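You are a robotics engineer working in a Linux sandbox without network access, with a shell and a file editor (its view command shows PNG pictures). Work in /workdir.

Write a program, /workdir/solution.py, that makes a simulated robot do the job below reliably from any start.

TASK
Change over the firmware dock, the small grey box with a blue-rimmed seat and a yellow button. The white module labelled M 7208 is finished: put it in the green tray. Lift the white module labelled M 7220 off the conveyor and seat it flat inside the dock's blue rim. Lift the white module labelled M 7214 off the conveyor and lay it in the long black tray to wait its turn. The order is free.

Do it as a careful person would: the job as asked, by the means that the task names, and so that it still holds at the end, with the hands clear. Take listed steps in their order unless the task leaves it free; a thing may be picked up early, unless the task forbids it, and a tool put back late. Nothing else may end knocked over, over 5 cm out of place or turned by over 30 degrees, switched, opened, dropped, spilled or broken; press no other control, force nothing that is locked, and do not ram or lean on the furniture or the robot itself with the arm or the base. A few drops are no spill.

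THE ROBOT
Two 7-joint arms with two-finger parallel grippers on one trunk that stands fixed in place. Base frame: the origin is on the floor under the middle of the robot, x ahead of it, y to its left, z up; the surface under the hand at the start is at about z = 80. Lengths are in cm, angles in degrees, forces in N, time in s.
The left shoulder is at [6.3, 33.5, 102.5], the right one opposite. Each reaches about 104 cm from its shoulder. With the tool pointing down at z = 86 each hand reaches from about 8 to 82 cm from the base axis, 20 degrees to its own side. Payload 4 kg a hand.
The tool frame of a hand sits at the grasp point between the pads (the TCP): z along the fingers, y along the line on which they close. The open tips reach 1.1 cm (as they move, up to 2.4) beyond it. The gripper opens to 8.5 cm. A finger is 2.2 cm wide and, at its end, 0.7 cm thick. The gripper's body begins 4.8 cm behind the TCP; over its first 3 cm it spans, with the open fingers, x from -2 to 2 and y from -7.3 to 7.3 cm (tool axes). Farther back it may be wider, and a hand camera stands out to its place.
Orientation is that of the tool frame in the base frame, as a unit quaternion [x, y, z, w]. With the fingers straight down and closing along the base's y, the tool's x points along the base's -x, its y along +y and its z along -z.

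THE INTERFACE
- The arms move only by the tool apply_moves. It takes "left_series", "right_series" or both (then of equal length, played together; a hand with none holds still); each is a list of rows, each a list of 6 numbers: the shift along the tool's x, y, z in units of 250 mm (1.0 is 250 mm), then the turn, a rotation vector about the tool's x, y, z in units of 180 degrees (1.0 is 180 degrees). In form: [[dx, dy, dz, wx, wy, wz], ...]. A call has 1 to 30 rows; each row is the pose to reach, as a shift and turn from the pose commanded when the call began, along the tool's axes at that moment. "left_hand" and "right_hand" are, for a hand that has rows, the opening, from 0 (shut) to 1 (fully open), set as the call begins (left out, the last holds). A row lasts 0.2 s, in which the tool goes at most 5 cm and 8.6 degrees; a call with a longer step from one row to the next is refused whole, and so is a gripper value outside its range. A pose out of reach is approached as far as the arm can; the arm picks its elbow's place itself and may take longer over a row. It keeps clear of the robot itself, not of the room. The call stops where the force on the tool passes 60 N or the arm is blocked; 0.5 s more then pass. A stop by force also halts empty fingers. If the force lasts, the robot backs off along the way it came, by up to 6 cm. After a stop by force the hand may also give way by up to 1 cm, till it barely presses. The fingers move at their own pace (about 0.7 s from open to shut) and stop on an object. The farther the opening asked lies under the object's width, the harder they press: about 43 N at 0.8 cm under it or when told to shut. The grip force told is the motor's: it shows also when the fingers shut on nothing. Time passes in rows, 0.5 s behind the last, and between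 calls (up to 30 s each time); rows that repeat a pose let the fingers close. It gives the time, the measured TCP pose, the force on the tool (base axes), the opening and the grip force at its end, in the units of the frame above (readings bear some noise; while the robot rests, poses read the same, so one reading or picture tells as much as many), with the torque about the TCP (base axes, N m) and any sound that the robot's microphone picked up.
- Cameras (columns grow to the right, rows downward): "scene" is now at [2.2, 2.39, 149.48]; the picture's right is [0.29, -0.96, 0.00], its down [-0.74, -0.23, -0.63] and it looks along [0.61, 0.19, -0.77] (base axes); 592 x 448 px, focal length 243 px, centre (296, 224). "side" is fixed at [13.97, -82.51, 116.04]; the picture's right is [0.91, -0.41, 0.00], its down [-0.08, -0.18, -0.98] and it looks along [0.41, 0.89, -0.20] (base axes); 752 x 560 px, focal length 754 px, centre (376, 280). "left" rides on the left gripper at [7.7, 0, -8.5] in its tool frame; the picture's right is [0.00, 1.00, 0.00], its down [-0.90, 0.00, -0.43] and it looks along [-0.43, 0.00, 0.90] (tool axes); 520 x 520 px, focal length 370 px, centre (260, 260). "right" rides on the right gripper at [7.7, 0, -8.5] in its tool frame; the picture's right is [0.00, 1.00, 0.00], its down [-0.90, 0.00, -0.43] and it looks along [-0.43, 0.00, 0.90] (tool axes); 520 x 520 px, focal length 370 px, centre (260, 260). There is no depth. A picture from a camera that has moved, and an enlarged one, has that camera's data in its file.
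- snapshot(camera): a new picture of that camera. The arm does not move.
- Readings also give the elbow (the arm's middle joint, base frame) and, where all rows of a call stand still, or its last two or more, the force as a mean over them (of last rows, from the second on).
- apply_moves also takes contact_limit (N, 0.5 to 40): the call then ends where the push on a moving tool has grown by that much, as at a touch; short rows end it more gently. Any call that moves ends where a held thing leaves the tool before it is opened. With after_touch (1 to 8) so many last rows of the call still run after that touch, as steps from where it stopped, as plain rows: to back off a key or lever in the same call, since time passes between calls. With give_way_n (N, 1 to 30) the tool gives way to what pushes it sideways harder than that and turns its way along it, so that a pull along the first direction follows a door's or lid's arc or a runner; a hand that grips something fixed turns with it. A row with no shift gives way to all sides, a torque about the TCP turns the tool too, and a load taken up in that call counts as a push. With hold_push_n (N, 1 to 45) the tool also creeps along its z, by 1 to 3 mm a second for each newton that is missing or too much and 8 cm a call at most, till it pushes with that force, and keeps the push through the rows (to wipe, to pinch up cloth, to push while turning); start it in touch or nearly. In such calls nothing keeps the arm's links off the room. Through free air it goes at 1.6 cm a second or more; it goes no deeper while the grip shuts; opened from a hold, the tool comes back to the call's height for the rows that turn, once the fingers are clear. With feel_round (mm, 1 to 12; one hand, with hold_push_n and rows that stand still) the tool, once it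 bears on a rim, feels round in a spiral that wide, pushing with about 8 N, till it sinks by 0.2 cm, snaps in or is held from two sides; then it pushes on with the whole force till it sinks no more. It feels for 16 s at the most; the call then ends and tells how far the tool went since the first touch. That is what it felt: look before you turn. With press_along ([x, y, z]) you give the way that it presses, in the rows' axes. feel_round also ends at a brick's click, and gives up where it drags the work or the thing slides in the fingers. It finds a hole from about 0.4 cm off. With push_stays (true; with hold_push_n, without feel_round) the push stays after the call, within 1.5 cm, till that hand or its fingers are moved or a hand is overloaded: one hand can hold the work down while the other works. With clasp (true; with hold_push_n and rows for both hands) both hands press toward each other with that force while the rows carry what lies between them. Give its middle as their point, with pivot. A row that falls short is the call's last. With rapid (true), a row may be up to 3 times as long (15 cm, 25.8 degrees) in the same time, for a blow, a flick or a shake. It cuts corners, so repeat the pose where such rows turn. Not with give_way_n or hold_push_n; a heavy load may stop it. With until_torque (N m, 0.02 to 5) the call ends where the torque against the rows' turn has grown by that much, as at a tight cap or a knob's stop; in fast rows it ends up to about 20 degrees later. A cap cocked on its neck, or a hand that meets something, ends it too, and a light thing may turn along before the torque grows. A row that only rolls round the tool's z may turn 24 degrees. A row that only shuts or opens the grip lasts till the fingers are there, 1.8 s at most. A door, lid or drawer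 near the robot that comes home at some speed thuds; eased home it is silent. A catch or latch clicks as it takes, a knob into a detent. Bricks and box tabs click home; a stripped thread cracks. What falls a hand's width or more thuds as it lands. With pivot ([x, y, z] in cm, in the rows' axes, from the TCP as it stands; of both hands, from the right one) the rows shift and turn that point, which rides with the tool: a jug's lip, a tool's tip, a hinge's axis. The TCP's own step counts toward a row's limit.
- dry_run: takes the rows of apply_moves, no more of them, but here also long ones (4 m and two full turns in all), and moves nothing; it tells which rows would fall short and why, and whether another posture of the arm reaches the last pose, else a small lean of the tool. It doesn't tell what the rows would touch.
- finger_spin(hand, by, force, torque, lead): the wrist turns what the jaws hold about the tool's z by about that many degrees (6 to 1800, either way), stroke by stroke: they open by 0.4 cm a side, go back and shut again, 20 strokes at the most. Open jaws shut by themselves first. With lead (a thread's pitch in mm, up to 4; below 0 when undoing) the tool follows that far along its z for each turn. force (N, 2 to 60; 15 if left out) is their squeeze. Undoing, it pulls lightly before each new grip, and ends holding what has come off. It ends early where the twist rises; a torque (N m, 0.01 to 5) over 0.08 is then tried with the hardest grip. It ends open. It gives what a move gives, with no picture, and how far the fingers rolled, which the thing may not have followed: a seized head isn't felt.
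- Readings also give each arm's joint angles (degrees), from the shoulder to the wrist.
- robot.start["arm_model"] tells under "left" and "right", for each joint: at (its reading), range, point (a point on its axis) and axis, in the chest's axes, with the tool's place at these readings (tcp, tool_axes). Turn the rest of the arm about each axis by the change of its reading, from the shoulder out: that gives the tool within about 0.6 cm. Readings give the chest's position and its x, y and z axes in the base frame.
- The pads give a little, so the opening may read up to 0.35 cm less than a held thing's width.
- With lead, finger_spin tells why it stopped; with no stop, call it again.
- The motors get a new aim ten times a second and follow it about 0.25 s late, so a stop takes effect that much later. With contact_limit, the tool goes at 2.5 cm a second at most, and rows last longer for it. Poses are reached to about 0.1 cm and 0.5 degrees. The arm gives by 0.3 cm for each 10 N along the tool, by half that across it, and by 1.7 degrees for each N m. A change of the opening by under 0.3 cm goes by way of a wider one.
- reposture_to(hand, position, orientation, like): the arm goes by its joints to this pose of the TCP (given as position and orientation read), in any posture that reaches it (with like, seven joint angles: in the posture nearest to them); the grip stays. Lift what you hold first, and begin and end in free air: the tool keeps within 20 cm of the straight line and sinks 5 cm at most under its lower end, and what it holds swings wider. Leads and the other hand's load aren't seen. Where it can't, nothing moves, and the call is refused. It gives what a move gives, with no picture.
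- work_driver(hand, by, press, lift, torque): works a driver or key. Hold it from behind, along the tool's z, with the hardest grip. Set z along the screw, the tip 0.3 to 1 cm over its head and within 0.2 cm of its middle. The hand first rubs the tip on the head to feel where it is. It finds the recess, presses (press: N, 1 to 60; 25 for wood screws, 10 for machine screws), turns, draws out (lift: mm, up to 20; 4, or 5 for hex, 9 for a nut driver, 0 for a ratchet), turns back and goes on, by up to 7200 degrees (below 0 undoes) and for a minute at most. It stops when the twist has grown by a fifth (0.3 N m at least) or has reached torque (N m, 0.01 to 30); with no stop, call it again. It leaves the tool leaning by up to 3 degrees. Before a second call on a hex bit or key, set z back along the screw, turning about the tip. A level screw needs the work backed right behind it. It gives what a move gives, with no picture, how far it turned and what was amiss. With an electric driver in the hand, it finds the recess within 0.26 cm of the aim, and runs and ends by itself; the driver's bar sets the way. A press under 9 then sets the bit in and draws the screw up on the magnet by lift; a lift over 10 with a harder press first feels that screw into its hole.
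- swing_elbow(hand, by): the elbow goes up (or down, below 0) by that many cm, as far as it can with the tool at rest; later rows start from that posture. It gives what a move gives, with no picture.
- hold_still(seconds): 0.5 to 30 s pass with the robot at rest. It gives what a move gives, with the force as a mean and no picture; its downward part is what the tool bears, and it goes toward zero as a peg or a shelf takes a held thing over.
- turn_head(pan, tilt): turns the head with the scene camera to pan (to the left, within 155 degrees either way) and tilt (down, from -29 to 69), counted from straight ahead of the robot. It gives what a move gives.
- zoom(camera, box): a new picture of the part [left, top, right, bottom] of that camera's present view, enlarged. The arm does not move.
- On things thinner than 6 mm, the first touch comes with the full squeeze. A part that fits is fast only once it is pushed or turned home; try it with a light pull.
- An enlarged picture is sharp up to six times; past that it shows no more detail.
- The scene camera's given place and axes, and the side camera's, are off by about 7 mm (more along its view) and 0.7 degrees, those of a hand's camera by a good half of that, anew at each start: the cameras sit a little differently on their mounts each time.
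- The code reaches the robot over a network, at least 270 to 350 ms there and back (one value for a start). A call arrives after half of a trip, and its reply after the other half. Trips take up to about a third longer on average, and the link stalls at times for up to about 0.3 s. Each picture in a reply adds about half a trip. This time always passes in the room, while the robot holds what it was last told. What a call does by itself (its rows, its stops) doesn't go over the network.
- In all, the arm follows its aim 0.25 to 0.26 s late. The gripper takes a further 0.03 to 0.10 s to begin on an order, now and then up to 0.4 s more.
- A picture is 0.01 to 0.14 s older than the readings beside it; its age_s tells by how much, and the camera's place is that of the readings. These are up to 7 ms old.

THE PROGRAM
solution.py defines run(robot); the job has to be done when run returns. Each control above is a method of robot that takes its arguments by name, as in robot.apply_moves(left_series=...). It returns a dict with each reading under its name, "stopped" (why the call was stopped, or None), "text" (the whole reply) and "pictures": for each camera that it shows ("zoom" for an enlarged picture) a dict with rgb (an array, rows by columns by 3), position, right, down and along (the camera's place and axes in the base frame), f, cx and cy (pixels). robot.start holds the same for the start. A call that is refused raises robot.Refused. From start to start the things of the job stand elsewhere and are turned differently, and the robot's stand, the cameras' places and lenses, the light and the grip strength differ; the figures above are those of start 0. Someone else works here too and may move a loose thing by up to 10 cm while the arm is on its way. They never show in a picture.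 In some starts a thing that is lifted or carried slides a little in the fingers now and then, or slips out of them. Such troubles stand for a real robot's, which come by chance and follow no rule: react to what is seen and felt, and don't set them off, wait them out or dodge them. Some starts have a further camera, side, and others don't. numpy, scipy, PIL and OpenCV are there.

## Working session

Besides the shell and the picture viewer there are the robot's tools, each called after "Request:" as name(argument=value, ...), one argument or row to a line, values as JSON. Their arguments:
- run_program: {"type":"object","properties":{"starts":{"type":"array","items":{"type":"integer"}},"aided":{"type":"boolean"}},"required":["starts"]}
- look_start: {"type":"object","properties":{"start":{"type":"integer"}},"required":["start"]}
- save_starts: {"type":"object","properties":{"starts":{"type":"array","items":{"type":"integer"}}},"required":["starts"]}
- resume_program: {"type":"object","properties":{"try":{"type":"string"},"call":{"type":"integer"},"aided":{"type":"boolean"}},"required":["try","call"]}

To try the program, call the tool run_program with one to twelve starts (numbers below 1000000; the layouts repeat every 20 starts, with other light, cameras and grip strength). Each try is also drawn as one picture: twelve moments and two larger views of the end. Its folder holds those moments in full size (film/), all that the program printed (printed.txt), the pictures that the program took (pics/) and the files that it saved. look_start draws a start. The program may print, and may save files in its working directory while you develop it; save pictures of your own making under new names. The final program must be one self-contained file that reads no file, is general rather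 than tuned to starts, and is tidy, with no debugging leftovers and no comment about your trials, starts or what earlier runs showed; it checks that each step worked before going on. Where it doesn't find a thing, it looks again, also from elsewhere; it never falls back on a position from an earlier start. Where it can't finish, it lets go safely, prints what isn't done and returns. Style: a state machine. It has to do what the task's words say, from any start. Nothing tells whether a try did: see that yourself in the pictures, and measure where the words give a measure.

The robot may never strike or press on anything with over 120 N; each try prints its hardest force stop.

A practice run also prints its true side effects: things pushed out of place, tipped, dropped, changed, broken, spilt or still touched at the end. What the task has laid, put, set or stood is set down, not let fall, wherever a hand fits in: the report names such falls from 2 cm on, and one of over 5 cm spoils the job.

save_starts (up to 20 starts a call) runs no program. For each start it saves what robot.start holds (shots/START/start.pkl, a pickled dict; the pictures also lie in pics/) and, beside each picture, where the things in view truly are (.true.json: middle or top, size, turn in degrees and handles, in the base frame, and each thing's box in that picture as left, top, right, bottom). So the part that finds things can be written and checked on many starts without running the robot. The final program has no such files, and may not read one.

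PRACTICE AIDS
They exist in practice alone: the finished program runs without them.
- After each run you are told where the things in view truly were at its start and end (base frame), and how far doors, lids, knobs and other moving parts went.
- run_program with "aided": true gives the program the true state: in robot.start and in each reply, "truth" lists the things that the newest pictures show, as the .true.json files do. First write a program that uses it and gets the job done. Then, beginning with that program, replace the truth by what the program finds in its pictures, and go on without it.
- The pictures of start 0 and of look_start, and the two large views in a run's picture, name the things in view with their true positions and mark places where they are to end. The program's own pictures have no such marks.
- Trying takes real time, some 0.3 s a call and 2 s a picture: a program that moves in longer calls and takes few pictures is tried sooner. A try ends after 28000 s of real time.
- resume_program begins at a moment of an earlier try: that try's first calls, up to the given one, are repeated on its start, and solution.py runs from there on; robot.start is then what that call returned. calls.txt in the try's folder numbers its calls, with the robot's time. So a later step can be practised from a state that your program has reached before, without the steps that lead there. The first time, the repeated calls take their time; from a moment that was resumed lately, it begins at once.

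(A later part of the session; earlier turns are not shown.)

Request:
run_program(
  starts=[73,87,89,81,96,93,82,83,84,85,90,94],
)

```text
start 73: the program ran to its end; ended at 252 s after 113 calls; force stops 0; side effects: none; picture: runs/008_start73/film.png
truly, at the start (base frame, cm): radio module middle [55.0, -25.5, 84.0], turned -90.0 degrees; green pass tray top [34.8, 36.7, 80.4], turned 82.0 degrees; radio module middle [83.3, 10.7, 91.5], turned -59.0 degrees; firmware dock seat top [55.0, -25.5, 82.5], turned -90.0 degrees; radio module middle [81.3, -1.5, 91.5], turned 177.0 degrees; black parts tray top [54.9, 0.5, 80.4], turned 153.0 degrees; belt direction switch middle [52.8, 35.0, 88.6], turned to -25.0 degrees (shut -25.0, open 25.0); pass tray middle [34.8, 36.7, 81.2], turned 82.0 degrees; shuttle switch middle [60.3, 35.0, 88.6], turned to -25.0 degrees (shut -25.0, open 25.0)
truly, at the end (base frame, cm): radio module middle [35.2, 36.7, 81.9], turned -97.0 degrees; green pass tray top [34.8, 36.7, 80.4], turned 82.0 degrees; radio module middle [55.0, -25.6, 84.0], turned -90.0 degrees; firmware dock seat top [55.0, -25.5, 82.5], turned -90.0 degrees; radio module middle [52.0, 1.8, 81.9], turned 153.0 degrees; black parts tray top [54.9, 0.5, 80.4], turned 153.0 degrees; main switch middle [54.5, 53.5, 87.4], turned to 90.0 degrees (shut 0.0, open 90.0); pass tray middle [34.8, 36.7, 81.2], turned 82.0 degrees; belt start button middle [54.0, 46.5, 86.8], slid to -0.0 (shut 0.0, open 0.4)
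truly, parts that move: belt direction switch turns from -25 (shut) to 25 (open) degrees: -25 at the start, -25 to -25 on the way, -25 at the end; shuttle switch turns from -25 (shut) to 25 (open) degrees: -25 at the start, -25 to -25 on the way, -25 at the end; main switch turns from 0 (shut) to 90 (open) degrees: 90 at the start, 90 to 90 on the way, 90 at the end; belt start button slides from 0 (shut) to 4 (open) mm: -0 at the start, -0 to -0 on the way, -0 at the end; kitchen scale tare button slides from 0 (shut) to 2 (open) mm: -0 at the start, -0 to -0 on the way, -0 at the end; firmware button slides from 0 (shut) to 4 (open) mm: -0 at the start, -0 to -0 on the way, -0 at the end; test button slides from 0 (shut) to 4 (open) mm: -0 at the start, -0 to -0 on the way, -0 at the end; lid a lever turns from -25 (shut) to 25 (open) degrees: 25 at the start, 25 to 25 on the way, 25 at the end
M 7208 lies in the green tray.
M 7220 lies in the dock.
M 7214 lies in the black tray.
The changeover is done.

start 87: the program ran to its end; ended at 250 s after 101 calls; force stops 0; side effects: none; picture: runs/008_start87/film.png
truly, at the start (base frame, cm): radio module middle [55.0, -25.5, 84.0], turned -90.0 degrees; green pass tray top [31.0, 33.1, 80.4], turned -3.0 degrees; radio module middle [69.7, -1.6, 91.5], turned -78.0 degrees; firmware dock seat top [55.0, -25.5, 82.5], turned -90.0 degrees; radio module middle [82.7, 5.9, 91.5], turned 173.0 degrees; black parts tray top [50.1, 2.2, 80.4], turned -84.0 degrees; belt direction switch middle [52.8, 35.0, 88.6], turned to -25.0 degrees (shut -25.0, open 25.0); parts tray middle [50.1, 2.2, 81.1], turned -84.0 degrees; pass tray middle [31.0, 33.1, 81.2], turned -3.0 degrees; belt stop button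 middle [54.0, 41.0, 86.8], slid to -0.0 (shut 0.0, open 0.4); firmware button middle [53.5, -34.5, 83.3], slid to -0.0 (shut 0.0, open 0.4); reset button middle [61.2, 41.0, 86.8], slid to -0.0 (shut 0.0, open 0.4); belt start button middle [54.0, 46.5, 86.8], slid to -0.0 (shut 0.0, open 0.4); circuit board middle [72.5, -28.5, 86.1], turned -90.0 degrees; belt speed dial middle [61.2, 46.5, 87.2], turned to 90.0 degrees (shut 0.0, open 180.0); circuit board middle [76.0, -28.5, 86.1], turned -90.0 degrees
truly, at the end (base frame, cm): radio module middle [31.8, 33.1, 81.9], turned -93.0 degrees; green pass tray top [31.0, 33.1, 80.4], turned -3.0 degrees; radio module middle [55.1, -25.5, 84.0], turned -90.0 degrees; firmware dock seat top [55.0, -25.5, 82.5], turned -90.0 degrees; radio module middle [50.1, 2.3, 81.9], turned 96.0 degrees; black parts tray top [50.1, 2.2, 80.4], turned -84.0 degrees; main switch middle [54.5, 53.5, 87.4], turned to 90.0 degrees (shut 0.0, open 90.0); pass tray middle [31.0, 33.1, 81.2], turned -3.0 degrees; belt start button middle [54.0, 46.5, 86.8], slid to -0.0 (shut 0.0, open 0.4)
truly, parts that move: belt direction switch turns from -25 (shut) to 25 (open) degrees: -25 at the start, -25 to -25 on the way, -25 at the end; belt stop button slides from 0 (shut) to 4 (open) mm: -0 at the start, -0 to -0 on the way, -0 at the end; firmware button slides from 0 (shut) to 4 (open) mm: -0 at the start, -0 to -0 on the way, -0 at the end; reset button slides from 0 (shut) to 4 (open) mm: -0 at the start, -0 to -0 on the way, -0 at the end; belt start button slides from 0 (shut) to 4 (open) mm: -0 at the start, -0 to -0 on the way, -0 at the end; belt speed dial turns from 0 (shut) to 180 (open) degrees: 90 at the start, 90 to 90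 on the way, 90 at the end; main switch turns from 0 (shut) to 90 (open) degrees: 90 at the start, 90 to 90 on the way, 90 at the end; test button slides from 0 (shut) to 4 (open) mm: -0 at the start, -0 to -0 on the way, -0 at the end
M 7208 lies in the green tray.
M 7220 lies in the dock.
M 7214 lies in the black tray.
The changeover is done.

start 89: the program ran to its end; ended at 336 s after 149 calls; force stops 0; side effects: none; picture: runs/008_start89/film.png
truly, at the start (base frame, cm): radio module middle [55.0, -25.5, 84.0], turned -90.0 degrees; green pass tray top [40.2, 21.4, 80.4], turned 109.0 degrees; radio module middle [87.3, -2.9, 91.5], turned 79.0 degrees; firmware dock seat top [55.0, -25.5, 82.5], turned -90.0 degrees; radio module middle [80.9, 16.1, 91.5], turned -124.0 degrees; black parts tray top [35.1, -12.4, 80.4], turned 122.0 degrees; belt direction switch middle [52.8, 35.0, 88.6], turned to -25.0 degrees (shut -25.0, open 25.0); pass tray middle [40.2, 21.4, 81.2], turned 109.0 degrees; shuttle switch middle [60.3, 35.0, 88.6], turned to -25.0 degrees (shut -25.0, open 25.0); belt stop button middle [54.0, 41.0, 86.8], slid to -0.0 (shut 0.0, open 0.4); parts tray middle [35.1, -12.4, 81.1], turned 122.0 degrees; reset button middle [61.2, 41.0, 86.8], slid to -0.0 (shut 0.0, open 0.4); belt start button middle [54.0, 46.5, 86.8], slid to -0.0 (shut 0.0, open 0.4); belt speed dial middle [61.2, 46.5, 87.2], turned to 90.0 degrees (shut 0.0, open 180.0); main switch middle [54.5, 53.5, 87.4], turned to 90.0 degrees (shut 0.0, open 90.0); firmware button middle [53.5, -34.5, 83.3], slid to -0.0 (shut 0.0, open 0.4)
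truly, at the end (base frame, cm): radio module middle [40.3, 21.5, 81.9], turned -71.0 degrees; green pass tray top [40.2, 21.4, 80.4], turned 109.0 degrees; radio module middle [55.1, -25.5, 84.0], turned -90.0 degrees; firmware dock seat top [55.0, -25.5, 82.5], turned -90.0 degrees; radio module middle [38.6, -17.8, 81.9], turned 122.0 degrees; black parts tray top [35.1, -12.4, 80.4], turned 122.0 degrees; main switch middle [54.5, 53.5, 87.4], turned to 90.0 degrees (shut 0.0, open 90.0); belt start button middle [54.0, 46.5, 86.8], slid to -0.0 (shut 0.0, open 0.4)
truly, parts that move: belt direction switch turns from -25 (shut) to 25 (open) degrees: -25 at the start, -25 to -25 on the way, -25 at the end; shuttle switch turns from -25 (shut) to 25 (open) degrees: -25 at the start, -25 to -25 on the way, -25 at the end; belt stop button slides from 0 (shut) to 4 (open) mm: -0 at the start, -0 to -0 on the way, -0 at the end; reset button slides from 0 (shut) to 4 (open) mm: -0 at the start, -0 to -0 on the way, -0 at the end; belt start button slides from 0 (shut) to 4 (open) mm: -0 at the start, -0 to -0 on the way, -0 at the end; belt speed dial turns from 0 (shut) to 180 (open) degrees: 90 at the start, 90 to 90 on the way, 90 at the end; main switch turns from 0 (shut) to 90 (open) degrees: 90 at the start, 90 to 90 on the way, 90 at the end; firmware button slides from 0 (shut) to 4 (open) mm: -0 at the start, -0 to -0 on the way, -0 at the end
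M 7208 lies in the green tray.
M 7220 lies in the dock.
Setback: the right hand fell short of its way
Setback: the right hand fell short of its way
Setback: the right hand fell short of its way
Setback: the right hand fell short of its way
Setback: the right hand fell short of its way
Setback: the right hand fell short of its way
Setback: the right hand fell short of its way
Setback: the right hand fell short of its way
M 7214 lies in the black tray.
The changeover is done.

start 81: the program ran to its end; ended at 267 s after 115 calls; force stops 0; side effects: none; picture: runs/008_start81/film.png
truly, at the start (base frame, cm): radio module middle [55.0, -25.5, 84.0], turned -90.0 degrees; green pass tray top [39.1, 11.2, 80.4], turned -105.0 degrees; radio module middle [71.1, 3.0, 91.5], turned 98.0 degrees; firmware dock seat top [55.0, -25.5, 82.5], turned -90.0 degrees; radio module middle [91.0, 20.8, 91.5], turned -157.0 degrees; black parts tray top [33.0, -15.4, 80.4], turned 2.0 degrees; belt direction switch middle [52.8, 35.0, 88.6], turned to -25.0 degrees (shut -25.0, open 25.0); pass tray middle [39.1, 11.2, 81.2], turned -105.0 degrees; parts tray middle [33.0, -15.4, 81.1], turned 2.0 degrees; shuttle switch middle [60.3, 35.0, 88.6], turned to -25.0 degrees (shut -25.0, open 25.0); belt stop button middle [54.0, 41.0, 86.8], slid to -0.0 (shut 0.0, open 0.4); firmware button middle [53.5, -34.5, 83.3], slid to -0.0 (shut 0.0, open 0.4); reset button middle [61.2, 41.0, 86.8], slid to -0.0 (shut 0.0, open 0.4); belt start button middle [54.0, 46.5, 86.8], slid to -0.0 (shut 0.0, open 0.4); belt speed dial middle [61.2, 46.5, 87.2], turned to 90.0 degrees (shut 0.0, open 180.0); main switch middle [54.5, 53.5, 87.4], turned to 90.0 degrees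 (shut 0.0, open 90.0)
truly, at the end (base frame, cm): radio module middle [39.0, 11.3, 81.9], turned -15.0 degrees; green pass tray top [39.1, 11.2, 80.4], turned -105.0 degrees; radio module middle [55.0, -25.5, 84.0], turned -89.0 degrees; firmware dock seat top [55.0, -25.5, 82.5], turned -90.0 degrees; radio module middle [29.3, -15.5, 81.9], turned 12.0 degrees; black parts tray top [33.0, -15.4, 80.4], turned 2.0 degrees; main switch middle [54.5, 53.5, 87.4], turned to 90.0 degrees (shut 0.0, open 90.0); kitchen scale tare button middle [51.4, 64.5, 81.9], slid to -0.0 (shut 0.0, open 0.2); belt start button middle [54.0, 46.5, 86.8], slid to -0.0 (shut 0.0, open 0.4)
truly, parts that move: belt direction switch turns from -25 (shut) to 25 (open) degrees: -25 at the start, -25 to -25 on the way, -25 at the end; shuttle switch turns from -25 (shut) to 25 (open) degrees: -25 at the start, -25 to -25 on the way, -25 at the end; belt stop button slides from 0 (shut) to 4 (open) mm: -0 at the start, -0 to -0 on the way, -0 at the end; firmware button slides from 0 (shut) to 4 (open) mm: -0 at the start, -0 to -0 on the way, -0 at the end; reset button slides from 0 (shut) to 4 (open) mm: -0 at the start, -0 to -0 on the way, -0 at the end; belt start button slides from 0 (shut) to 4 (open) mm: -0 at the start, -0 to -0 on the way, -0 at the end; belt speed dial turns from 0 (shut) to 180 (open) degrees: 90 at the start, 90 to 90 on the way, 90 at the end; main switch turns from 0 (shut) to 90 (open) degrees: 90 at the start, 90 to 90 on the way, 90 at the end
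M 7208 lies in the green tray.
M 7220 lies in the dock.
M 7214 lies in the black tray.
The changeover is done.

start 96: the program ran to its end; ended at 364 s after 159 calls; force stops 0; side effects: none; picture: runs/008_start96/film.png
truly, at the start (base frame, cm): radio module middle [55.0, -30.5, 84.0], turned -90.0 degrees; green pass tray top [34.0, 35.0, 80.4], turned 152.0 degrees; radio module middle [77.3, -4.3, 91.5], turned 114.0 degrees; firmware dock seat top [55.0, -30.5, 82.5], turned -90.0 degrees; radio module middle [85.0, 9.1, 91.5], turned -52.0 degrees; black parts tray top [45.2, -9.8, 80.4], turned -108.0 degrees; parts tray middle [45.2, -9.8, 81.1], turned -108.0 degrees; belt direction switch middle [52.8, 30.0, 88.6], turned to -25.0 degrees (shut -25.0, open 25.0); shuttle switch middle [60.3, 30.0, 88.6], turned to -25.0 degrees (shut -25.0, open 25.0); pass tray middle [34.0, 35.0, 81.2], turned 152.0 degrees; belt stop button middle [54.0, 36.0, 86.8], slid to -0.0 (shut 0.0, open 0.4); belt start button middle [54.0, 41.5, 86.8], slid to -0.0 (shut 0.0, open 0.4)
truly, at the end (base frame, cm): radio module middle [34.8, 34.7, 81.9], turned -118.0 degrees; green pass tray top [34.0, 35.0, 80.4], turned 152.0 degrees; radio module middle [55.1, -30.5, 84.0], turned -90.0 degrees; firmware dock seat top [55.0, -30.5, 82.5], turned -90.0 degrees; radio module middle [45.1, -9.9, 81.9], turned -108.0 degrees; black parts tray top [45.2, -9.8, 80.4], turned -108.0 degrees; main switch middle [54.5, 48.5, 87.4], turned to 90.0 degrees (shut 0.0, open 90.0); pass tray middle [34.0, 35.0, 81.2], turned 152.0 degrees
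truly, parts that move: belt direction switch turns from -25 (shut) to 25 (open) degrees: -25 at the start, -25 to -25 on the way, -25 at the end; shuttle switch turns from -25 (shut) to 25 (open) degrees: -25 at the start, -25 to -25 on the way, -25 at the end; belt stop button slides from 0 (shut) to 4 (open) mm: -0 at the start, -0 to -0 on the way, -0 at the end; belt start button slides from 0 (shut) to 4 (open) mm: -0 at the start, -0 to -0 on the way, -0 at the end; main switch turns from 0 (shut) to 90 (open) degrees: 90 at the start, 90 to 90 on the way, 90 at the end; firmware button slides from 0 (shut) to 4 (open) mm: -0 at the start, -0 to -0 on the way, -0 at the end; test button slides from 0 (shut) to 4 (open) mm: -0 at the start, -0 to -0 on the way, -0 at the end; lid a lever turns from -25 (shut) to 25 (open) degrees: 25 at the start, 25 to 25 on the way, 25 at the end
M 7208 lies in the green tray.
Setback: the module has slipped out of the fingers
Setback: the module has slipped out of the fingers
M 7220 lies in the dock.
M 7214 lies in the black tray.
The changeover is done.

start 93: the program ran to its end; ended at 230 s after 102 calls; force stops 0; side effects: none; picture: runs/008_start93/film.png
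truly, at the start (base frame, cm): radio module middle [55.0, -25.5, 84.0], turned -90.0 degrees; green pass tray top [34.8, 36.7, 80.4], turned 82.0 degrees; radio module middle [83.3, 10.7, 91.5], turned -59.0 degrees; firmware dock seat top [55.0, -25.5, 82.5], turned -90.0 degrees; radio module middle [81.3, -1.5, 91.5], turned 177.0 degrees; black parts tray top [54.9, 0.5, 80.4], turned 153.0 degrees; firmware button middle [53.5, -34.5, 83.3], slid to -0.0 (shut 0.0, open 0.4); parts tray middle [54.9, 0.5, 81.1], turned 153.0 degrees; belt direction switch middle [52.8, 35.0, 88.6], turned to -25.0 degrees (shut -25.0, open 25.0); circuit board middle [72.8, -28.5, 86.1], turned -90.0 degrees; pass tray middle [34.8, 36.7, 81.2], turned 82.0 degrees; shuttle switch middle [60.3, 35.0, 88.6], turned to -25.0 degrees (shut -25.0, open 25.0); belt stop button middle [54.0, 41.0, 86.8], slid to -0.0 (shut 0.0, open 0.4); circuit board middle [76.3, -28.5, 86.1], turned -90.0 degrees
truly, at the end (base frame, cm): radio module middle [34.8, 36.8, 81.9], turned -97.0 degrees; green pass tray top [34.8, 36.7, 80.4], turned 82.0 degrees; radio module middle [55.0, -25.4, 84.0], turned -90.0 degrees; firmware dock seat top [55.0, -25.5, 82.5], turned -90.0 degrees; radio module middle [52.9, 1.4, 81.9], turned 153.0 degrees; black parts tray top [54.9, 0.5, 80.4], turned 153.0 degrees; main switch middle [54.5, 53.5, 87.4], turned to 90.0 degrees (shut 0.0, open 90.0); pass tray middle [34.8, 36.7, 81.2], turned 82.0 degrees; belt start button middle [54.0, 46.5, 86.8], slid to -0.0 (shut 0.0, open 0.4)
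truly, parts that move: firmware button slides from 0 (shut) to 4 (open) mm: -0 at the start, -0 to -0 on the way, -0 at the end; belt direction switch turns from -25 (shut) to 25 (open) degrees: -25 at the start, -25 to -25 on the way, -25 at the end; shuttle switch turns from -25 (shut) to 25 (open) degrees: -25 at the start, -25 to -25 on the way, -25 at the end; belt stop button slides from 0 (shut) to 4 (open) mm: -0 at the start, -0 to -0 on the way, -0 at the end; main switch turns from 0 (shut) to 90 (open) degrees: 90 at the start, 90 to 90 on the way, 90 at the end; belt start button slides from 0 (shut) to 4 (open) mm: -0 at the start, -0 to -0 on the way, -0 at the end; test button slides from 0 (shut) to 4 (open) mm: -0 at the start, -0 to -0 on the way, -0 at the end; lid a lever turns from -25 (shut) to 25 (open) degrees: 25 at the start, 25 to 25 on the way, 25 at the end
M 7208 lies in the green tray.
M 7220 lies in the dock.
M 7214 lies in the black tray.
The changeover is done.

start 82: the program ran to its end; ended at 296 s after 124 calls; force stops 0; side effects: none; picture: runs/008_start82/film.png
truly, at the start (base frame, cm): radio module middle [60.0, -20.5, 84.0], turned -90.0 degrees; green pass tray top [42.2, 48.4, 80.4], turned -78.0 degrees; radio module middle [96.1, 14.6, 91.5], turned 139.0 degrees; firmware dock seat top [60.0, -20.5, 82.5], turned -90.0 degrees; radio module middle [75.3, 3.9, 91.5], turned 76.0 degrees; black parts tray top [54.1, 16.2, 80.4], turned -117.0 degrees; belt direction switch middle [57.8, 40.0, 88.6], turned to -25.0 degrees (shut -25.0, open 25.0); belt stop button middle [59.0, 46.0, 86.8], slid to -0.0 (shut 0.0, open 0.4); shuttle switch middle [65.3, 40.0, 88.6], turned to -25.0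 degrees (shut -25.0, open 25.0); firmware button middle [58.5, -29.5, 83.3], slid to -0.0 (shut 0.0, open 0.4); pass tray middle [42.2, 48.4, 81.2], turned -78.0 degrees; belt start button middle [59.0, 51.5, 86.8], slid to -0.0 (shut 0.0, open 0.4); reset button middle [66.2, 46.0, 86.8], slid to -0.0 (shut 0.0, open 0.4); parts tray middle [54.1, 16.2, 81.1], turned -117.0 degrees; belt speed dial middle [66.2, 51.5, 87.2], turned to 90.0 degrees (shut 0.0, open 180.0); main switch middle [59.5, 58.5, 87.4], turned to 90.0 degrees (shut 0.0, open 90.0)
truly, at the end (base frame, cm): radio module middle [42.3, 48.3, 81.9], turned 102.0 degrees; green pass tray top [42.2, 48.4, 80.4], turned -78.0 degrees; radio module middle [60.1, -20.5, 84.0], turned -90.0 degrees; firmware dock seat top [60.0, -20.5, 82.5], turned -90.0 degrees; radio module middle [54.1, 16.3, 81.9], turned 73.0 degrees; black parts tray top [54.1, 16.2, 80.4], turned -117.0 degrees; pass tray middle [42.2, 48.4, 81.2], turned -78.0 degrees; main switch middle [59.5, 58.5, 87.4], turned to 90.0 degrees (shut 0.0, open 90.0)
truly, parts that move: belt direction switch turns from -25 (shut) to 25 (open) degrees: -25 at the start, -25 to -25 on the way, -25 at the end; belt stop button slides from 0 (shut) to 4 (open) mm: -0 at the start, -0 to -0 on the way, -0 at the end; shuttle switch turns from -25 (shut) to 25 (open) degrees: -25 at the start, -25 to -25 on the way, -25 at the end; firmware button slides from 0 (shut) to 4 (open) mm: -0 at the start, -0 to -0 on the way, -0 at the end; belt start button slides from 0 (shut) to 4 (open) mm: -0 at the start, -0 to -0 on the way, -0 at the end; reset button slides from 0 (shut) to 4 (open) mm: -0 at the start, -0 to -0 on the way, -0 at the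 end; belt speed dial turns from 0 (shut) to 180 (open) degrees: 90 at the start, 90 to 90 on the way, 90 at the end; main switch turns from 0 (shut) to 90 (open) degrees: 90 at the start, 90 to 90 on the way, 90 at the end
M 7208 lies in the green tray.
M 7220 lies in the dock.
M 7214 lies in the black tray.
The changeover is done.

start 83: the program ran to its end; ended at 272 s after 128 calls; force stops 0; side effects: none; picture: runs/008_start83/film.png
truly, at the start (base frame, cm): radio module middle [60.0, -40.5, 84.0], turned -90.0 degrees; green pass tray top [34.0, 30.8, 80.4], turned 126.0 degrees; radio module middle [76.6, -0.5, 91.5], turned -156.0 degrees; firmware dock seat top [60.0, -40.5, 82.5], turned -90.0 degrees; radio module middle [92.8, -0.3, 91.5], turned 135.0 degrees; black parts tray top [36.9, -33.4, 80.4], turned 93.0 degrees; belt direction switch middle [57.8, 20.0, 88.6], turned to -25.0 degrees (shut -25.0, open 25.0); parts tray middle [36.9, -33.4, 81.1], turned 93.0 degrees; shuttle switch middle [65.3, 20.0, 88.6], turned to -25.0 degrees (shut -25.0, open 25.0); belt stop button middle [59.0, 26.0, 86.8], slid to -0.0 (shut 0.0, open 0.4)
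truly, at the end (base frame, cm): radio module middle [34.0, 30.9, 81.9], turned 126.0 degrees; green pass tray top [34.0, 30.8, 80.4], turned 126.0 degrees; radio module middle [60.1, -40.5, 84.0], turned -90.0 degrees; firmware dock seat top [60.0, -40.5, 82.5], turned -90.0 degrees; radio module middle [37.3, -36.6, 81.9], turned 83.0 degrees; black parts tray top [36.9, -33.4, 80.4], turned 93.0 degrees
truly, parts that move: belt direction switch turns from -25 (shut) to 25 (open) degrees: -25 at the start, -25 to -25 on the way, -25 at the end; shuttle switch turns from -25 (shut) to 25 (open) degrees: -25 at the start, -25 to -25 on the way, -25 at the end; belt stop button slides from 0 (shut) to 4 (open) mm: -0 at the start, -0 to -0 on the way, -0 at the end; firmware button slides from 0 (shut) to 4 (open) mm: -0 at the start, -0 to -0 on the way, -0 at the end; test button slides from 0 (shut) to 4 (open) mm: -0 at the start, -0 to -0 on the way, -0 at the end; lid a lever turns from -25 (shut) to 25 (open) degrees: 25 at the start, 25 to 25 on the way, 25 at the end; reset button slides from 0 (shut) to 4 (open) mm: -0 at the start, -0 to -0 on the way, -0 at the end; belt start button slides from 0 (shut) to 4 (open) mm: -0 at the start, -0 to -0 on the way, -0 at the end
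Setback: the module has slipped out of the fingers
M 7208 lies in the green tray.
M 7220 lies in the dock.
Setback: the module has slipped out of the fingers
M 7214 lies in the black tray.
The changeover is done.

start 84: the program ran to its end; ended at 219 s after 96 calls; force stops 0; side effects: none; picture: runs/008_start84/film.png
truly, at the start (base frame, cm): radio module middle [55.0, -25.5, 84.0], turned -90.0 degrees; green pass tray top [31.5, 21.1, 80.4], turned 56.0 degrees; radio module middle [86.5, -1.0, 91.5], turned -167.0 degrees; firmware dock seat top [55.0, -25.5, 82.5], turned -90.0 degrees; radio module middle [79.9, 10.8, 91.5], turned 154.0 degrees; black parts tray top [38.3, -5.3, 80.4], turned -88.0 degrees; belt direction switch middle [52.8, 35.0, 88.6], turned to -25.0 degrees (shut -25.0, open 25.0); parts tray middle [38.3, -5.3, 81.1], turned -88.0 degrees; firmware button middle [53.5, -34.5, 83.3], slid to -0.0 (shut 0.0, open 0.4); shuttle switch middle [60.3, 35.0, 88.6], turned to -25.0 degrees (shut -25.0, open 25.0); pass tray middle [31.5, 21.1, 81.2], turned 56.0 degrees; belt stop button middle [54.0, 41.0, 86.8], slid to -0.0 (shut 0.0, open 0.4); circuit board middle [70.8, -28.5, 86.1], turned -90.0 degrees; reset button middle [61.2, 41.0, 86.8], slid to -0.0 (shut 0.0, open 0.4); belt start button middle [54.0, 46.5, 86.8], slid to -0.0 (shut 0.0, open 0.4); circuit board middle [74.3, -28.5, 86.1], turned -90.0 degrees
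truly, at the end (base frame, cm): radio module middle [31.5, 21.2, 81.9], turned -34.0 degrees; green pass tray top [31.5, 21.1, 80.4], turned 56.0 degrees; radio module middle [55.0, -25.6, 84.0], turned -90.0 degrees; firmware dock seat top [55.0, -25.5, 82.5], turned -90.0 degrees; radio module middle [38.5, -5.5, 81.9], turned 92.0 degrees; black parts tray top [38.3, -5.3, 80.4], turned -88.0 degrees; main switch middle [54.5, 53.5, 87.4], turned to 90.0 degrees (shut 0.0, open 90.0); belt start button middle [54.0, 46.5, 86.8], slid to -0.0 (shut 0.0, open 0.4)
truly, parts that move: belt direction switch turns from -25 (shut) to 25 (open) degrees: -25 at the start, -25 to -25 on the way, -25 at the end; firmware button slides from 0 (shut) to 4 (open) mm: -0 at the start, -0 to -0 on the way, -0 at the end; shuttle switch turns from -25 (shut) to 25 (open) degrees: -25 at the start, -25 to -25 on the way, -25 at the end; belt stop button slides from 0 (shut) to 4 (open) mm: -0 at the start, -0 to -0 on the way, -0 at the end; reset button slides from 0 (shut) to 4 (open) mm: -0 at the start, -0 to -0 on the way, -0 at the end; belt start button slides from 0 (shut) to 4 (open) mm: -0 at the start, -0 to -0 on the way, -0 at the end; main switch turns from 0 (shut) to 90 (open) degrees: 90 at the start, 90 to 90 on the way, 90 at the end; kitchen scale tare button slides from 0 (shut) to 2 (open) mm: -0 at the start, -0 to -0 on the way, -0 at the end
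M 7208 lies in the green tray.
M 7220 lies in the dock.
M 7214 lies in the black tray.
The changeover is done.

start 85: the program ran to its end; ended at 468 s after 150 calls; force stops 0; side effects: none; picture: runs/008_start85/film.png
truly, at the start (base frame, cm): radio module middle [55.0, -25.5, 84.0], turned -90.0 degrees; green pass tray top [28.6, 38.1, 80.4], turned -132.0 degrees; radio module middle [82.2, 20.0, 91.5], turned -74.0 degrees; firmware dock seat top [55.0, -25.5, 82.5], turned -90.0 degrees; radio module middle [81.3, 3.2, 91.5], turned -143.0 degrees; black parts tray top [42.8, -12.1, 80.5], turned 78.0 degrees; parts tray middle [42.8, -12.1, 81.2], turned 78.0 degrees; belt direction switch middle [52.8, 35.0, 88.6], turned to -25.0 degrees (shut -25.0, open 25.0); pass tray middle [28.6, 38.1, 81.2], turned -132.0 degrees; shuttle switch middle [60.3, 35.0, 88.6], turned to -25.0 degrees (shut -25.0, open 25.0)
truly, at the end (base frame, cm): radio module middle [27.6, 36.9, 81.9], turned -42.0 degrees; green pass tray top [28.6, 38.1, 80.4], turned -132.0 degrees; radio module middle [55.1, -25.5, 84.0], turned -90.0 degrees; firmware dock seat top [55.0, -25.5, 82.5], turned -90.0 degrees; radio module middle [42.7, -12.7, 82.0], turned -102.0 degrees; black parts tray top [42.8, -12.1, 80.5], turned 78.0 degrees; pass tray middle [28.6, 38.1, 81.2], turned -132.0 degrees; main switch middle [54.5, 53.5, 87.4], turned to 90.0 degrees (shut 0.0, open 90.0); kitchen scale tare button middle [51.4, 64.5, 81.9], slid to -0.0 (shut 0.0, open 0.2); belt start button middle [54.0, 46.5, 86.8], slid to -0.0 (shut 0.0, open 0.4)
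truly, parts that move: belt direction switch turns from -25 (shut) to 25 (open) degrees: -25 at the start, -25 to -25 on the way, -25 at the end; shuttle switch turns from -25 (shut) to 25 (open) degrees: -25 at the start, -25 to -25 on the way, -25 at the end; main switch turns from 0 (shut) to 90 (open) degrees: 90 at the start, 90 to 90 on the way, 90 at the end; kitchen scale tare button slides from 0 (shut) to 2 (open) mm: -0 at the start, -0 to -0 on the way, -0 at the end; belt start button slides from 0 (shut) to 4 (open) mm: -0 at the start, -0 to -0 on the way, -0 at the end; firmware button slides from 0 (shut) to 4 (open) mm: -0 at the start, -0 to -0 on the way, -0 at the end; test button slides from 0 (shut) to 4 (open) mm: -0 at the start, -0 to -0 on the way, -0 at the end; lid a lever turns from -25 (shut) to 25 (open) degrees: 25 at the start, 25 to 25 on the way, 25 at the end
M 7208 lies in the green tray.
M 7220 lies in the dock.
Setback: the module has slipped out of the fingers
M 7214 lies in the black tray.
The changeover is done.

start 90: the program ran to its end; ended at 308 s after 135 calls; force stops 0; side effects: none; picture: runs/008_start90/film.png
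truly, at the start (base frame, cm): radio module middle [55.0, -25.5, 84.0], turned -90.0 degrees; green pass tray top [30.0, 46.2, 80.4], turned 175.0 degrees; radio module middle [77.1, 15.9, 91.5], turned 100.0 degrees; firmware dock seat top [55.0, -25.5, 82.5], turned -90.0 degrees; radio module middle [91.9, 9.9, 91.5], turned -44.0 degrees; black parts tray top [56.4, 10.9, 80.4], turned 172.0 degrees; belt direction switch middle [52.8, 35.0, 88.6], turned to -25.0 degrees (shut -25.0, open 25.0); shuttle switch middle [60.3, 35.0, 88.6], turned to -25.0 degrees (shut -25.0, open 25.0); belt stop button middle [54.0, 41.0, 86.8], slid to -0.0 (shut 0.0, open 0.4); belt start button middle [54.0, 46.5, 86.8], slid to -0.0 (shut 0.0, open 0.4); reset button middle [61.2, 41.0, 86.8], slid to -0.0 (shut 0.0, open 0.4); parts tray middle [56.4, 10.9, 81.1], turned 172.0 degrees; belt speed dial middle [61.2, 46.5, 87.2], turned to 90.0 degrees (shut 0.0, open 180.0); pass tray middle [30.0, 46.2, 81.2], turned 175.0 degrees
truly, at the end (base frame, cm): radio module middle [30.1, 46.4, 81.9], turned -95.0 degrees; green pass tray top [30.0, 46.2, 80.4], turned 175.0 degrees; radio module middle [55.0, -25.6, 84.0], turned -90.0 degrees; firmware dock seat top [55.0, -25.5, 82.5], turned -90.0 degrees; radio module middle [50.3, 11.7, 81.9], turned 82.0 degrees; black parts tray top [56.4, 10.9, 80.4], turned 172.0 degrees; pass tray middle [30.0, 46.2, 81.2], turned 175.0 degrees; main switch middle [54.5, 53.5, 87.4], turned to 90.0 degrees (shut 0.0, open 90.0); kitchen scale tare button middle [51.4, 64.5, 81.9], slid to -0.0 (shut 0.0, open 0.2); belt start button middle [54.0, 46.5, 86.8], slid to -0.0 (shut 0.0, open 0.4)
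truly, parts that move: belt direction switch turns from -25 (shut) to 25 (open) degrees: -25 at the start, -25 to -25 on the way, -25 at the end; shuttle switch turns from -25 (shut) to 25 (open) degrees: -25 at the start, -25 to -25 on the way, -25 at the end; belt stop button slides from 0 (shut) to 4 (open) mm: -0 at the start, -0 to -0 on the way, -0 at the end; belt start button slides from 0 (shut) to 4 (open) mm: -0 at the start, -0 to -0 on the way, -0 at the end; reset button slides from 0 (shut) to 4 (open) mm: -0 at the start, -0 to -0 on the way, -0 at the end; belt speed dial turns from 0 (shut) to 180 (open) degrees: 90 at the start, 90 to 90 on the way, 90 at the end; main switch turns from 0 (shut) to 90 (open) degrees: 90 at the start, 90 to 90 on the way, 90 at the end; kitchen scale tare button slides from 0 (shut) to 2 (open) mm: -0 at the start, -0 to -0 on the way, -0 at the end
M 7208 lies in the green tray.
M 7220 lies in the dock.
M 7214 lies in the black tray.
The changeover is done.

start 94: the program ran to its end; ended at 227 s after 98 calls; force stops 0; side effects: none; picture: runs/008_start94/film.png
truly, at the start (base frame, cm): radio module middle [50.0, -30.5, 84.0], turned -90.0 degrees; green pass tray top [28.7, 25.2, 80.4], turned 67.0 degrees; radio module middle [69.2, -9.7, 91.5], turned 177.0 degrees; firmware dock seat top [50.0, -30.5, 82.5], turned -90.0 degrees; radio module middle [74.7, 2.1, 91.5], turned 103.0 degrees; black parts tray top [37.6, 3.9, 80.4], turned 12.0 degrees; belt direction switch middle [47.8, 30.0, 88.6], turned to -25.0 degrees (shut -25.0, open 25.0); parts tray middle [37.6, 3.9, 81.1], turned 12.0 degrees; pass tray middle [28.7, 25.2, 81.2], turned 67.0 degrees; shuttle switch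 middle [55.3, 30.0, 88.6], turned to -25.0 degrees (shut -25.0, open 25.0); belt stop button middle [49.0, 36.0, 86.8], slid to -0.0 (shut 0.0, open 0.4); reset button middle [56.2, 36.0, 86.8], slid to -0.0 (shut 0.0, open 0.4); belt start button middle [49.0, 41.5, 86.8], slid to -0.0 (shut 0.0, open 0.4)
truly, at the end (base frame, cm): radio module middle [28.8, 25.1, 81.9], turned -23.0 degrees; green pass tray top [28.7, 25.2, 80.4], turned 67.0 degrees; radio module middle [50.1, -30.6, 84.0], turned -90.0 degrees; firmware dock seat top [50.0, -30.5, 82.5], turned -90.0 degrees; radio module middle [43.0, 5.0, 81.9], turned -168.0 degrees; black parts tray top [37.6, 3.9, 80.4], turned 12.0 degrees; main switch middle [49.5, 48.5, 87.4], turned to 90.0 degrees (shut 0.0, open 90.0); test button middle [54.0, -65.0, 85.8], slid to -0.0 (shut 0.0, open 0.4); belt start button middle [49.0, 41.5, 86.8], slid to -0.0 (shut 0.0, open 0.4)
truly, parts that move: belt direction switch turns from -25 (shut) to 25 (open) degrees: -25 at the start, -25 to -25 on the way, -25 at the end; shuttle switch turns from -25 (shut) to 25 (open) degrees: -25 at the start, -25 to -25 on the way, -25 at the end; belt stop button slides from 0 (shut) to 4 (open) mm: -0 at the start, -0 to -0 on the way, -0 at the end; reset button slides from 0 (shut) to 4 (open) mm: -0 at the start, -0 to -0 on the way, -0 at the end; belt start button slides from 0 (shut) to 4 (open) mm: -0 at the start, -0 to -0 on the way, -0 at the end; main switch turns from 0 (shut) to 90 (open) degrees: 90 at the start, 90 to 90 on the way, 90 at the end; test button slides from 0 (shut) to 4 (open) mm: -0 at the start, -0 to -0 on the way, -0 at the end; lid a lever turns from -25 (shut) to 25 (open) degrees: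 25 at the start, 25 to 25 on the way, 25 at the end
M 7208 lies in the green tray.
M 7220 lies in the dock.
M 7214 lies in the black tray.
The changeover is done.
```

```bash
cd /workdir; python dev/summ.py runs/008_*; for r in 008_start96 008_start83 008_start85 007_start66 007_start68 007_start76; do echo == $r; grep -B2 -A8 "Setback: the module has slipped" runs/$r/trace.txt | grep -v "face fit" | grep "apply_moves\|sight_modules\|Setback" | cut -c1-260; done
```

```text
008_start73 a G[08>g r c3.3 0,25 k0] w6.20 S v a G[20>d l c3.7 0,45 k0] w6.22 S v a G[14>b r c2.0 0,35 k0] a a G[14>b r c3.1 0,45 k0] w6.21 S v F
008_start81 a G[08>g r c2.2 0,-0 k0] w6.18 S v a G[20>d r c5.9 0,52 k0] w6.19 S v a v a G[14>b l c3.1 0,45 k0] w6.20 S v F
008_start82 a G[08>g l c3.0 0,25 k0] w6.20 S v a G[20>b l c3.5 0,58 k0] w6.20 S a G[20>d r c2.8 0,-0 k0] w6.19 S v a G[14>b r c4.1 0,45 k0] w6.18 S v F
008_start83 a G[08>g r c2.9 0,25 k0] w6.19 touch !the module has slipped ! RECOVER SEARCH a G[08>g r c2.8 0,25 k0] w6.17 S v a G[20>d r c3.3 0,25 k0] w6.20 S v a G[14>b l c4.1 0,52 k0] w6.19 touch !the module has slipped ! RECOVER SEARCH a G[14>b l c3.4 0,52 k0] w6.19 S v F
008_start84 a G[08>g r c2.5 0,15 k0] w6.19 S v a G[20>d r c4.1 0,45 k0] w6.20 S v a G[14>b l c1.1 0,25 k-0] w6.20 S v F
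008_start85 a G[08>g r c3.6 0,35 k0] w6.21 S v a G[20>d l c6.0 0,52 k0] w6.20 S v a G[14>b r c2.4 0,35 k0] w6.22 !the module has slipped ! RECOVER SEARCH a G[14>b r c2.1 7,6 k-3] w6.19 S v F
008_start87 a G[08>g r c3.0 0,15 k0] w6.22 S v a G[20>d l c7.3 0,35 k-0] a G[20>d l c6.9 0,35 k0] w6.22 S v a G[14>b l c1.4 0,35 k0] w6.19 S v F
008_start89 a G[08>g r c2.5 0,15 k0] w6.19 S v a G[20>a r c7.8 0,58 k-20] w6.73 SLIDE a G[20>d r c4.1 0,45 k0] touch a G[20>d r c4.0 0,35 k0] w6.21 S v a !the right hand fell sho! RECOVER !the right hand fell sho! RECOVER !the right hand fell sho! RECOVER !the right hand fell sho! RECOVER !the right hand fell sho! RECOVER !the right hand fell sho! RECOVER !the right hand fell sho! RECOVER !the right hand fell sho! RECOVER R a G[14>a l c5.2 0,52 k-7] w6.35 SLIDE a G[14>b l c2.1 0,25 k0] w6.21 S v F
008_start90 a G[08>g l c4.1 0,25 k0] w6.21 S v a G[20>b l c2.9 0,35 k0] a a G[20>b l c1.8 0,35 k0] w6.22 S a G[20>d r c2.8 0,-0 k0] w6.20 S v a G[14>b l c4.2 0,52 k0] w6.22 S v F
008_start93 a G[08>g r c3.4 0,25 k0] w6.19 S v a G[20>d l c3.9 0,45 k0] w6.18 S v a G[14>b r c1.8 0,35 k-0] w6.22 S v F
008_start94 a G[08>g r c2.9 0,15 k0] w6.18 S v a G[20>d r c4.7 0,15 k0] w6.17 S v a G[14>b l c2.6 0,35 k0] w6.22 S v F
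008_start96 a G[08>g r c3.4 0,15 k0] w6.23 S v a G[20>b l c3.0 0,35 k0] w6.19 touch !the module has slipped ! RECOVER SEARCH a G[20>b l c2.9 0,35 k0] a a G[20>b l c2.5 0,35 k0] w6.20 touch !the module has slipped ! RECOVER SEARCH a G[20>b l c2.5 0,35 k0] w6.22 S a G[20>d r c2.8 0,-0 k0] w6.19 S v a G[14>b l c1.9 0,45 k-0] w6.18 S v F
== 008_start96
   [49] apply_moves t=133.2 left n=1 [76.98 -3.38 93.17] [-66.7  -0.1  34.9] w=6.19 F=[-0.3, -1.2, 0.0] j=[  7  63 -36  40   8  57  46] e=122 
   [50] apply_moves t=135.5 left n=8 [ 76.06  -1.27 100.14] [-66.5  -0.   34.8] w=5.05 F=[-0.9, 1.1, 0.4] j=[  6  58 -36  37   6  64  45] e=125 stopped in row 8 (left hand): the held thing left the tool; the commanded pose is now the measured one
Setback: the module has slipped out of the fingers
   [52] apply_moves t=138.2 left n=1 [ 76.04  -1.34 100.21] [-66.5  -0.1  34.9] w=8.52 F=[-0.4, -0.5, -0.5] j=[  6  58 -36  37   6  64  45] e=125 
   [54] apply_moves t=140.9 left n=7 [ 71.37   9.81 114.21] [-66.5   0.   34.9] w=8.52 F=[-0.4, 0.5, -0.6] j=[ -5  45 -40  38   2  79  48] e=132 
   [72] apply_moves t=183.4 left n=1 [75.84  4.92 93.2 ] [-66.2  -0.   35.3] w=6.2 F=[-0.9, -0.5, 0.8] j=[ -3  58 -38  53   5  52  52] e=125 
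   [73] apply_moves t=186.5 left n=8 [ 74.42   8.03 102.  ] [-66.1   0.1  35.4] w=5.05 F=[0.4, 0.2, 0.5] j=[ -6  52 -39  50   3  62  51] e=129 stopped in row 8 (left hand): the held thing left the tool; the commanded pose is now the measured one
Setback: the module has slipped out of the fingers
   [75] apply_moves t=189.2 left n=1 [ 74.42   8.02 102.  ] [-66.1   0.1  35.4] w=8.54 F=[0.8, 0.9, 0.0] j=[ -6  52 -39  50   3  62  51] e=129 
   [77] apply_moves t=191.7 left n=6 [ 69.5   19.14 114.32] [-66.1   0.1  35.4] w=8.54 F=[0.1, -0.3, -0.4] j=[-18  42 -43  46  -1  78  55] e=134 
== 008_start83
   [20] apply_moves t=57.4 right n=1 [ 60.05 -39.83  86.07] [-89.9   0.1  25. ] w=6.19 F=[0.3, -0.1, 0.0] j=[  12   44   10   83   22   57 -107] e=133 
   [21] apply_moves t=59.6 right n=8 [ 60.05 -38.48  92.87] [-89.8   0.3  25. ] w=5.05 F=[-0.7, -0.7, 0.3] j=[  14   39   10   78   20   67 -104] e=135 stopped in row 7 (right hand): the held thing left the tool; the commanded pose is now the measured one
Setback: the module has slipped out of the fingers
   [23] apply_moves t=62.3 right n=1 [ 60.02 -38.51  92.73] [-89.9   0.1  25. ] w=8.54 F=[-0.1, -0.7, 0.1] j=[  14   39   10   78   20   67 -104] e=135 
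   [25] apply_moves t=64.7 right n=6 [ 59.76 -30.49 108.73] [-89.8   0.3  25. ] w=8.54 F=[0.0, 0.7, 0.0] j=[  21   35   10   55   19   95 -101] e=137 
   [87] apply_moves t=186.0 left n=1 [91.77  0.69 92.75] [-45.2   0.3  52.2] w=6.19 F=[0.2, 0.6, -0.9] j=[  7  71 -24  31 -12  36  46] e=117 
   [88] apply_moves t=188.7 left n=8 [ 88.6    4.   100.35] [-45.1   0.   52. ] w=5.06 F=[-0.7, -0.4, 0.7] j=[  2  60 -25  42 -12  37  45] e=124 stopped in row 8 (left hand): the held thing left the tool; the commanded pose is now the measured one
Setback: the module has slipped out of the fingers
   [90] apply_moves t=191.4 left n=1 [ 88.6    4.   100.37] [-45.1   0.   52. ] w=8.52 F=[0.1, 0.5, -0.6] j=[  2  60 -25  42 -12  37  45] e=124 
   [92] apply_moves t=194.3 left n=7 [ 75.51  17.05 109.37] [-45.    0.   52.1] w=8.52 F=[0.3, 0.3, -0.1] j=[-22  38 -39  75 -19  35  56] e=136 
== 008_start85
   [77] apply_moves t=196.2 right n=8 [57.44 -9.27 99.99] [66.3 -0.3 35.6] w=5.0 F=[1.3, -0.3, -0.4] j=[-29  40 -65  94  18  39  35] e=135 stopped in row 8 (right hand): the held thing left the tool; the commanded pose is now the measured one
Setback: the module has slipped out of the fingers
   [79] apply_moves t=199.1 right n=1 [57.46 -9.28 99.99] [66.3 -0.3 35.6] w=8.52 F=[-0.1, 0.0, 0.7] j=[-29  40 -65  94  18  39  35] e=135 
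   [81] apply_moves t=201.5 right n=5 [ 52.4  -20.71 104.24] [66.2 -0.5 35.7] w=8.52 F=[-0.7, 0.8, 0.4] j=[-55  37 -80  99  12  48  46] e=137 
== 007_start66
   [70] apply_moves t=160.0 left n=1 [82.03  6.57 93.06] [-28.7  -0.   35.1] w=6.19 F=[0.4, 1.2, 0.1] j=[  1  58 -42  55  41  43  -9] e=125 
   [71] apply_moves t=162.6 left n=8 [ 79.3    7.99 101.56] [-28.8  -0.   35. ] w=5.01 F=[0.1, -0.7, -0.4] j=[ -2  50 -45  56  37  50  -7] e=129 stopped in row 8 (left hand): the held thing left the tool; the commanded pose is now the measured one
Setback: the module has slipped out of the fingers
   [73] apply_moves t=165.3 left n=1 [ 79.3    8.   101.63] [-28.8  -0.   35. ] w=8.5 F=[-0.6, -0.2, -0.7] j=[ -2  50 -45  56  37  50  -7] e=130 
   [75] apply_moves t=168.0 left n=6 [ 68.6   13.88 114.11] [-28.7  -0.2  35.1] w=8.5 F=[-0.2, -0.2, 0.9] j=[-16  32 -54  68  28  56  -4] e=138 
== 007_start68
   [73] apply_moves t=214.2 right n=1 [77.26 -0.83 93.73] [49.7  0.1 34.9] w=6.22 F=[-0.1, -0.8, 0.3] j=[ 15  52  -6  57 -19  44  43] e=129 
   [74] apply_moves t=216.7 right n=8 [ 75.41  -2.95 101.63] [49.8  0.1 35. ] w=5.01 F=[0.1, 0.3, 0.6] j=[ 13  44  -6  56 -18  51  41] e=132 stopped in row 8 (right hand): the held thing left the tool; the commanded pose is now the measured one
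Setback: the module has slipped out of the fingers
   [76] apply_moves t=219.4 right n=1 [ 75.38  -2.93 101.49] [49.8  0.2 35. ] w=8.47 F=[0.5, -0.2, 0.2] j=[ 13  45  -6  56 -18  51  41] e=132 
   [78] apply_moves t=221.9 right n=6 [ 67.58 -12.33 114.37] [49.8  0.2 35. ] w=8.47 F=[-0.4, 0.2, 0.4] j=[  3  28  -8  63 -20  63  45] e=140 
== 007_start76
   [49] apply_moves t=136.5 left n=1 [76.83 -3.15 92.99] [-66.2  -0.   34.9] w=6.21 F=[-0.5, 0.1, 1.3] j=[  6  64 -41  41  13  56  43] e=122 
   [50] apply_moves t=138.9 left n=8 [75.93 -1.45 99.99] [-66.1   0.   35. ] w=5.04 F=[1.1, -0.7, 0.4] j=[  4  59 -44  39  14  63  41] e=125 stopped in row 8 (left hand): the held thing left the tool; the commanded pose is now the measured one
Setback: the module has slipped out of the fingers
   [52] apply_moves t=141.8 left n=1 [75.89 -1.47 99.83] [-66.1  -0.1  34.9] w=8.52 F=[0.2, -0.2, 0.5] j=[  4  59 -44  39  14  63  41] e=124 
   [54] apply_moves t=144.7 left n=7 [ 70.7    9.68 114.38] [-66.1  -0.1  34.9] w=8.52 F=[0.6, -0.7, -0.6] j=[ -8  46 -48  40   8  78  44] e=132 
```

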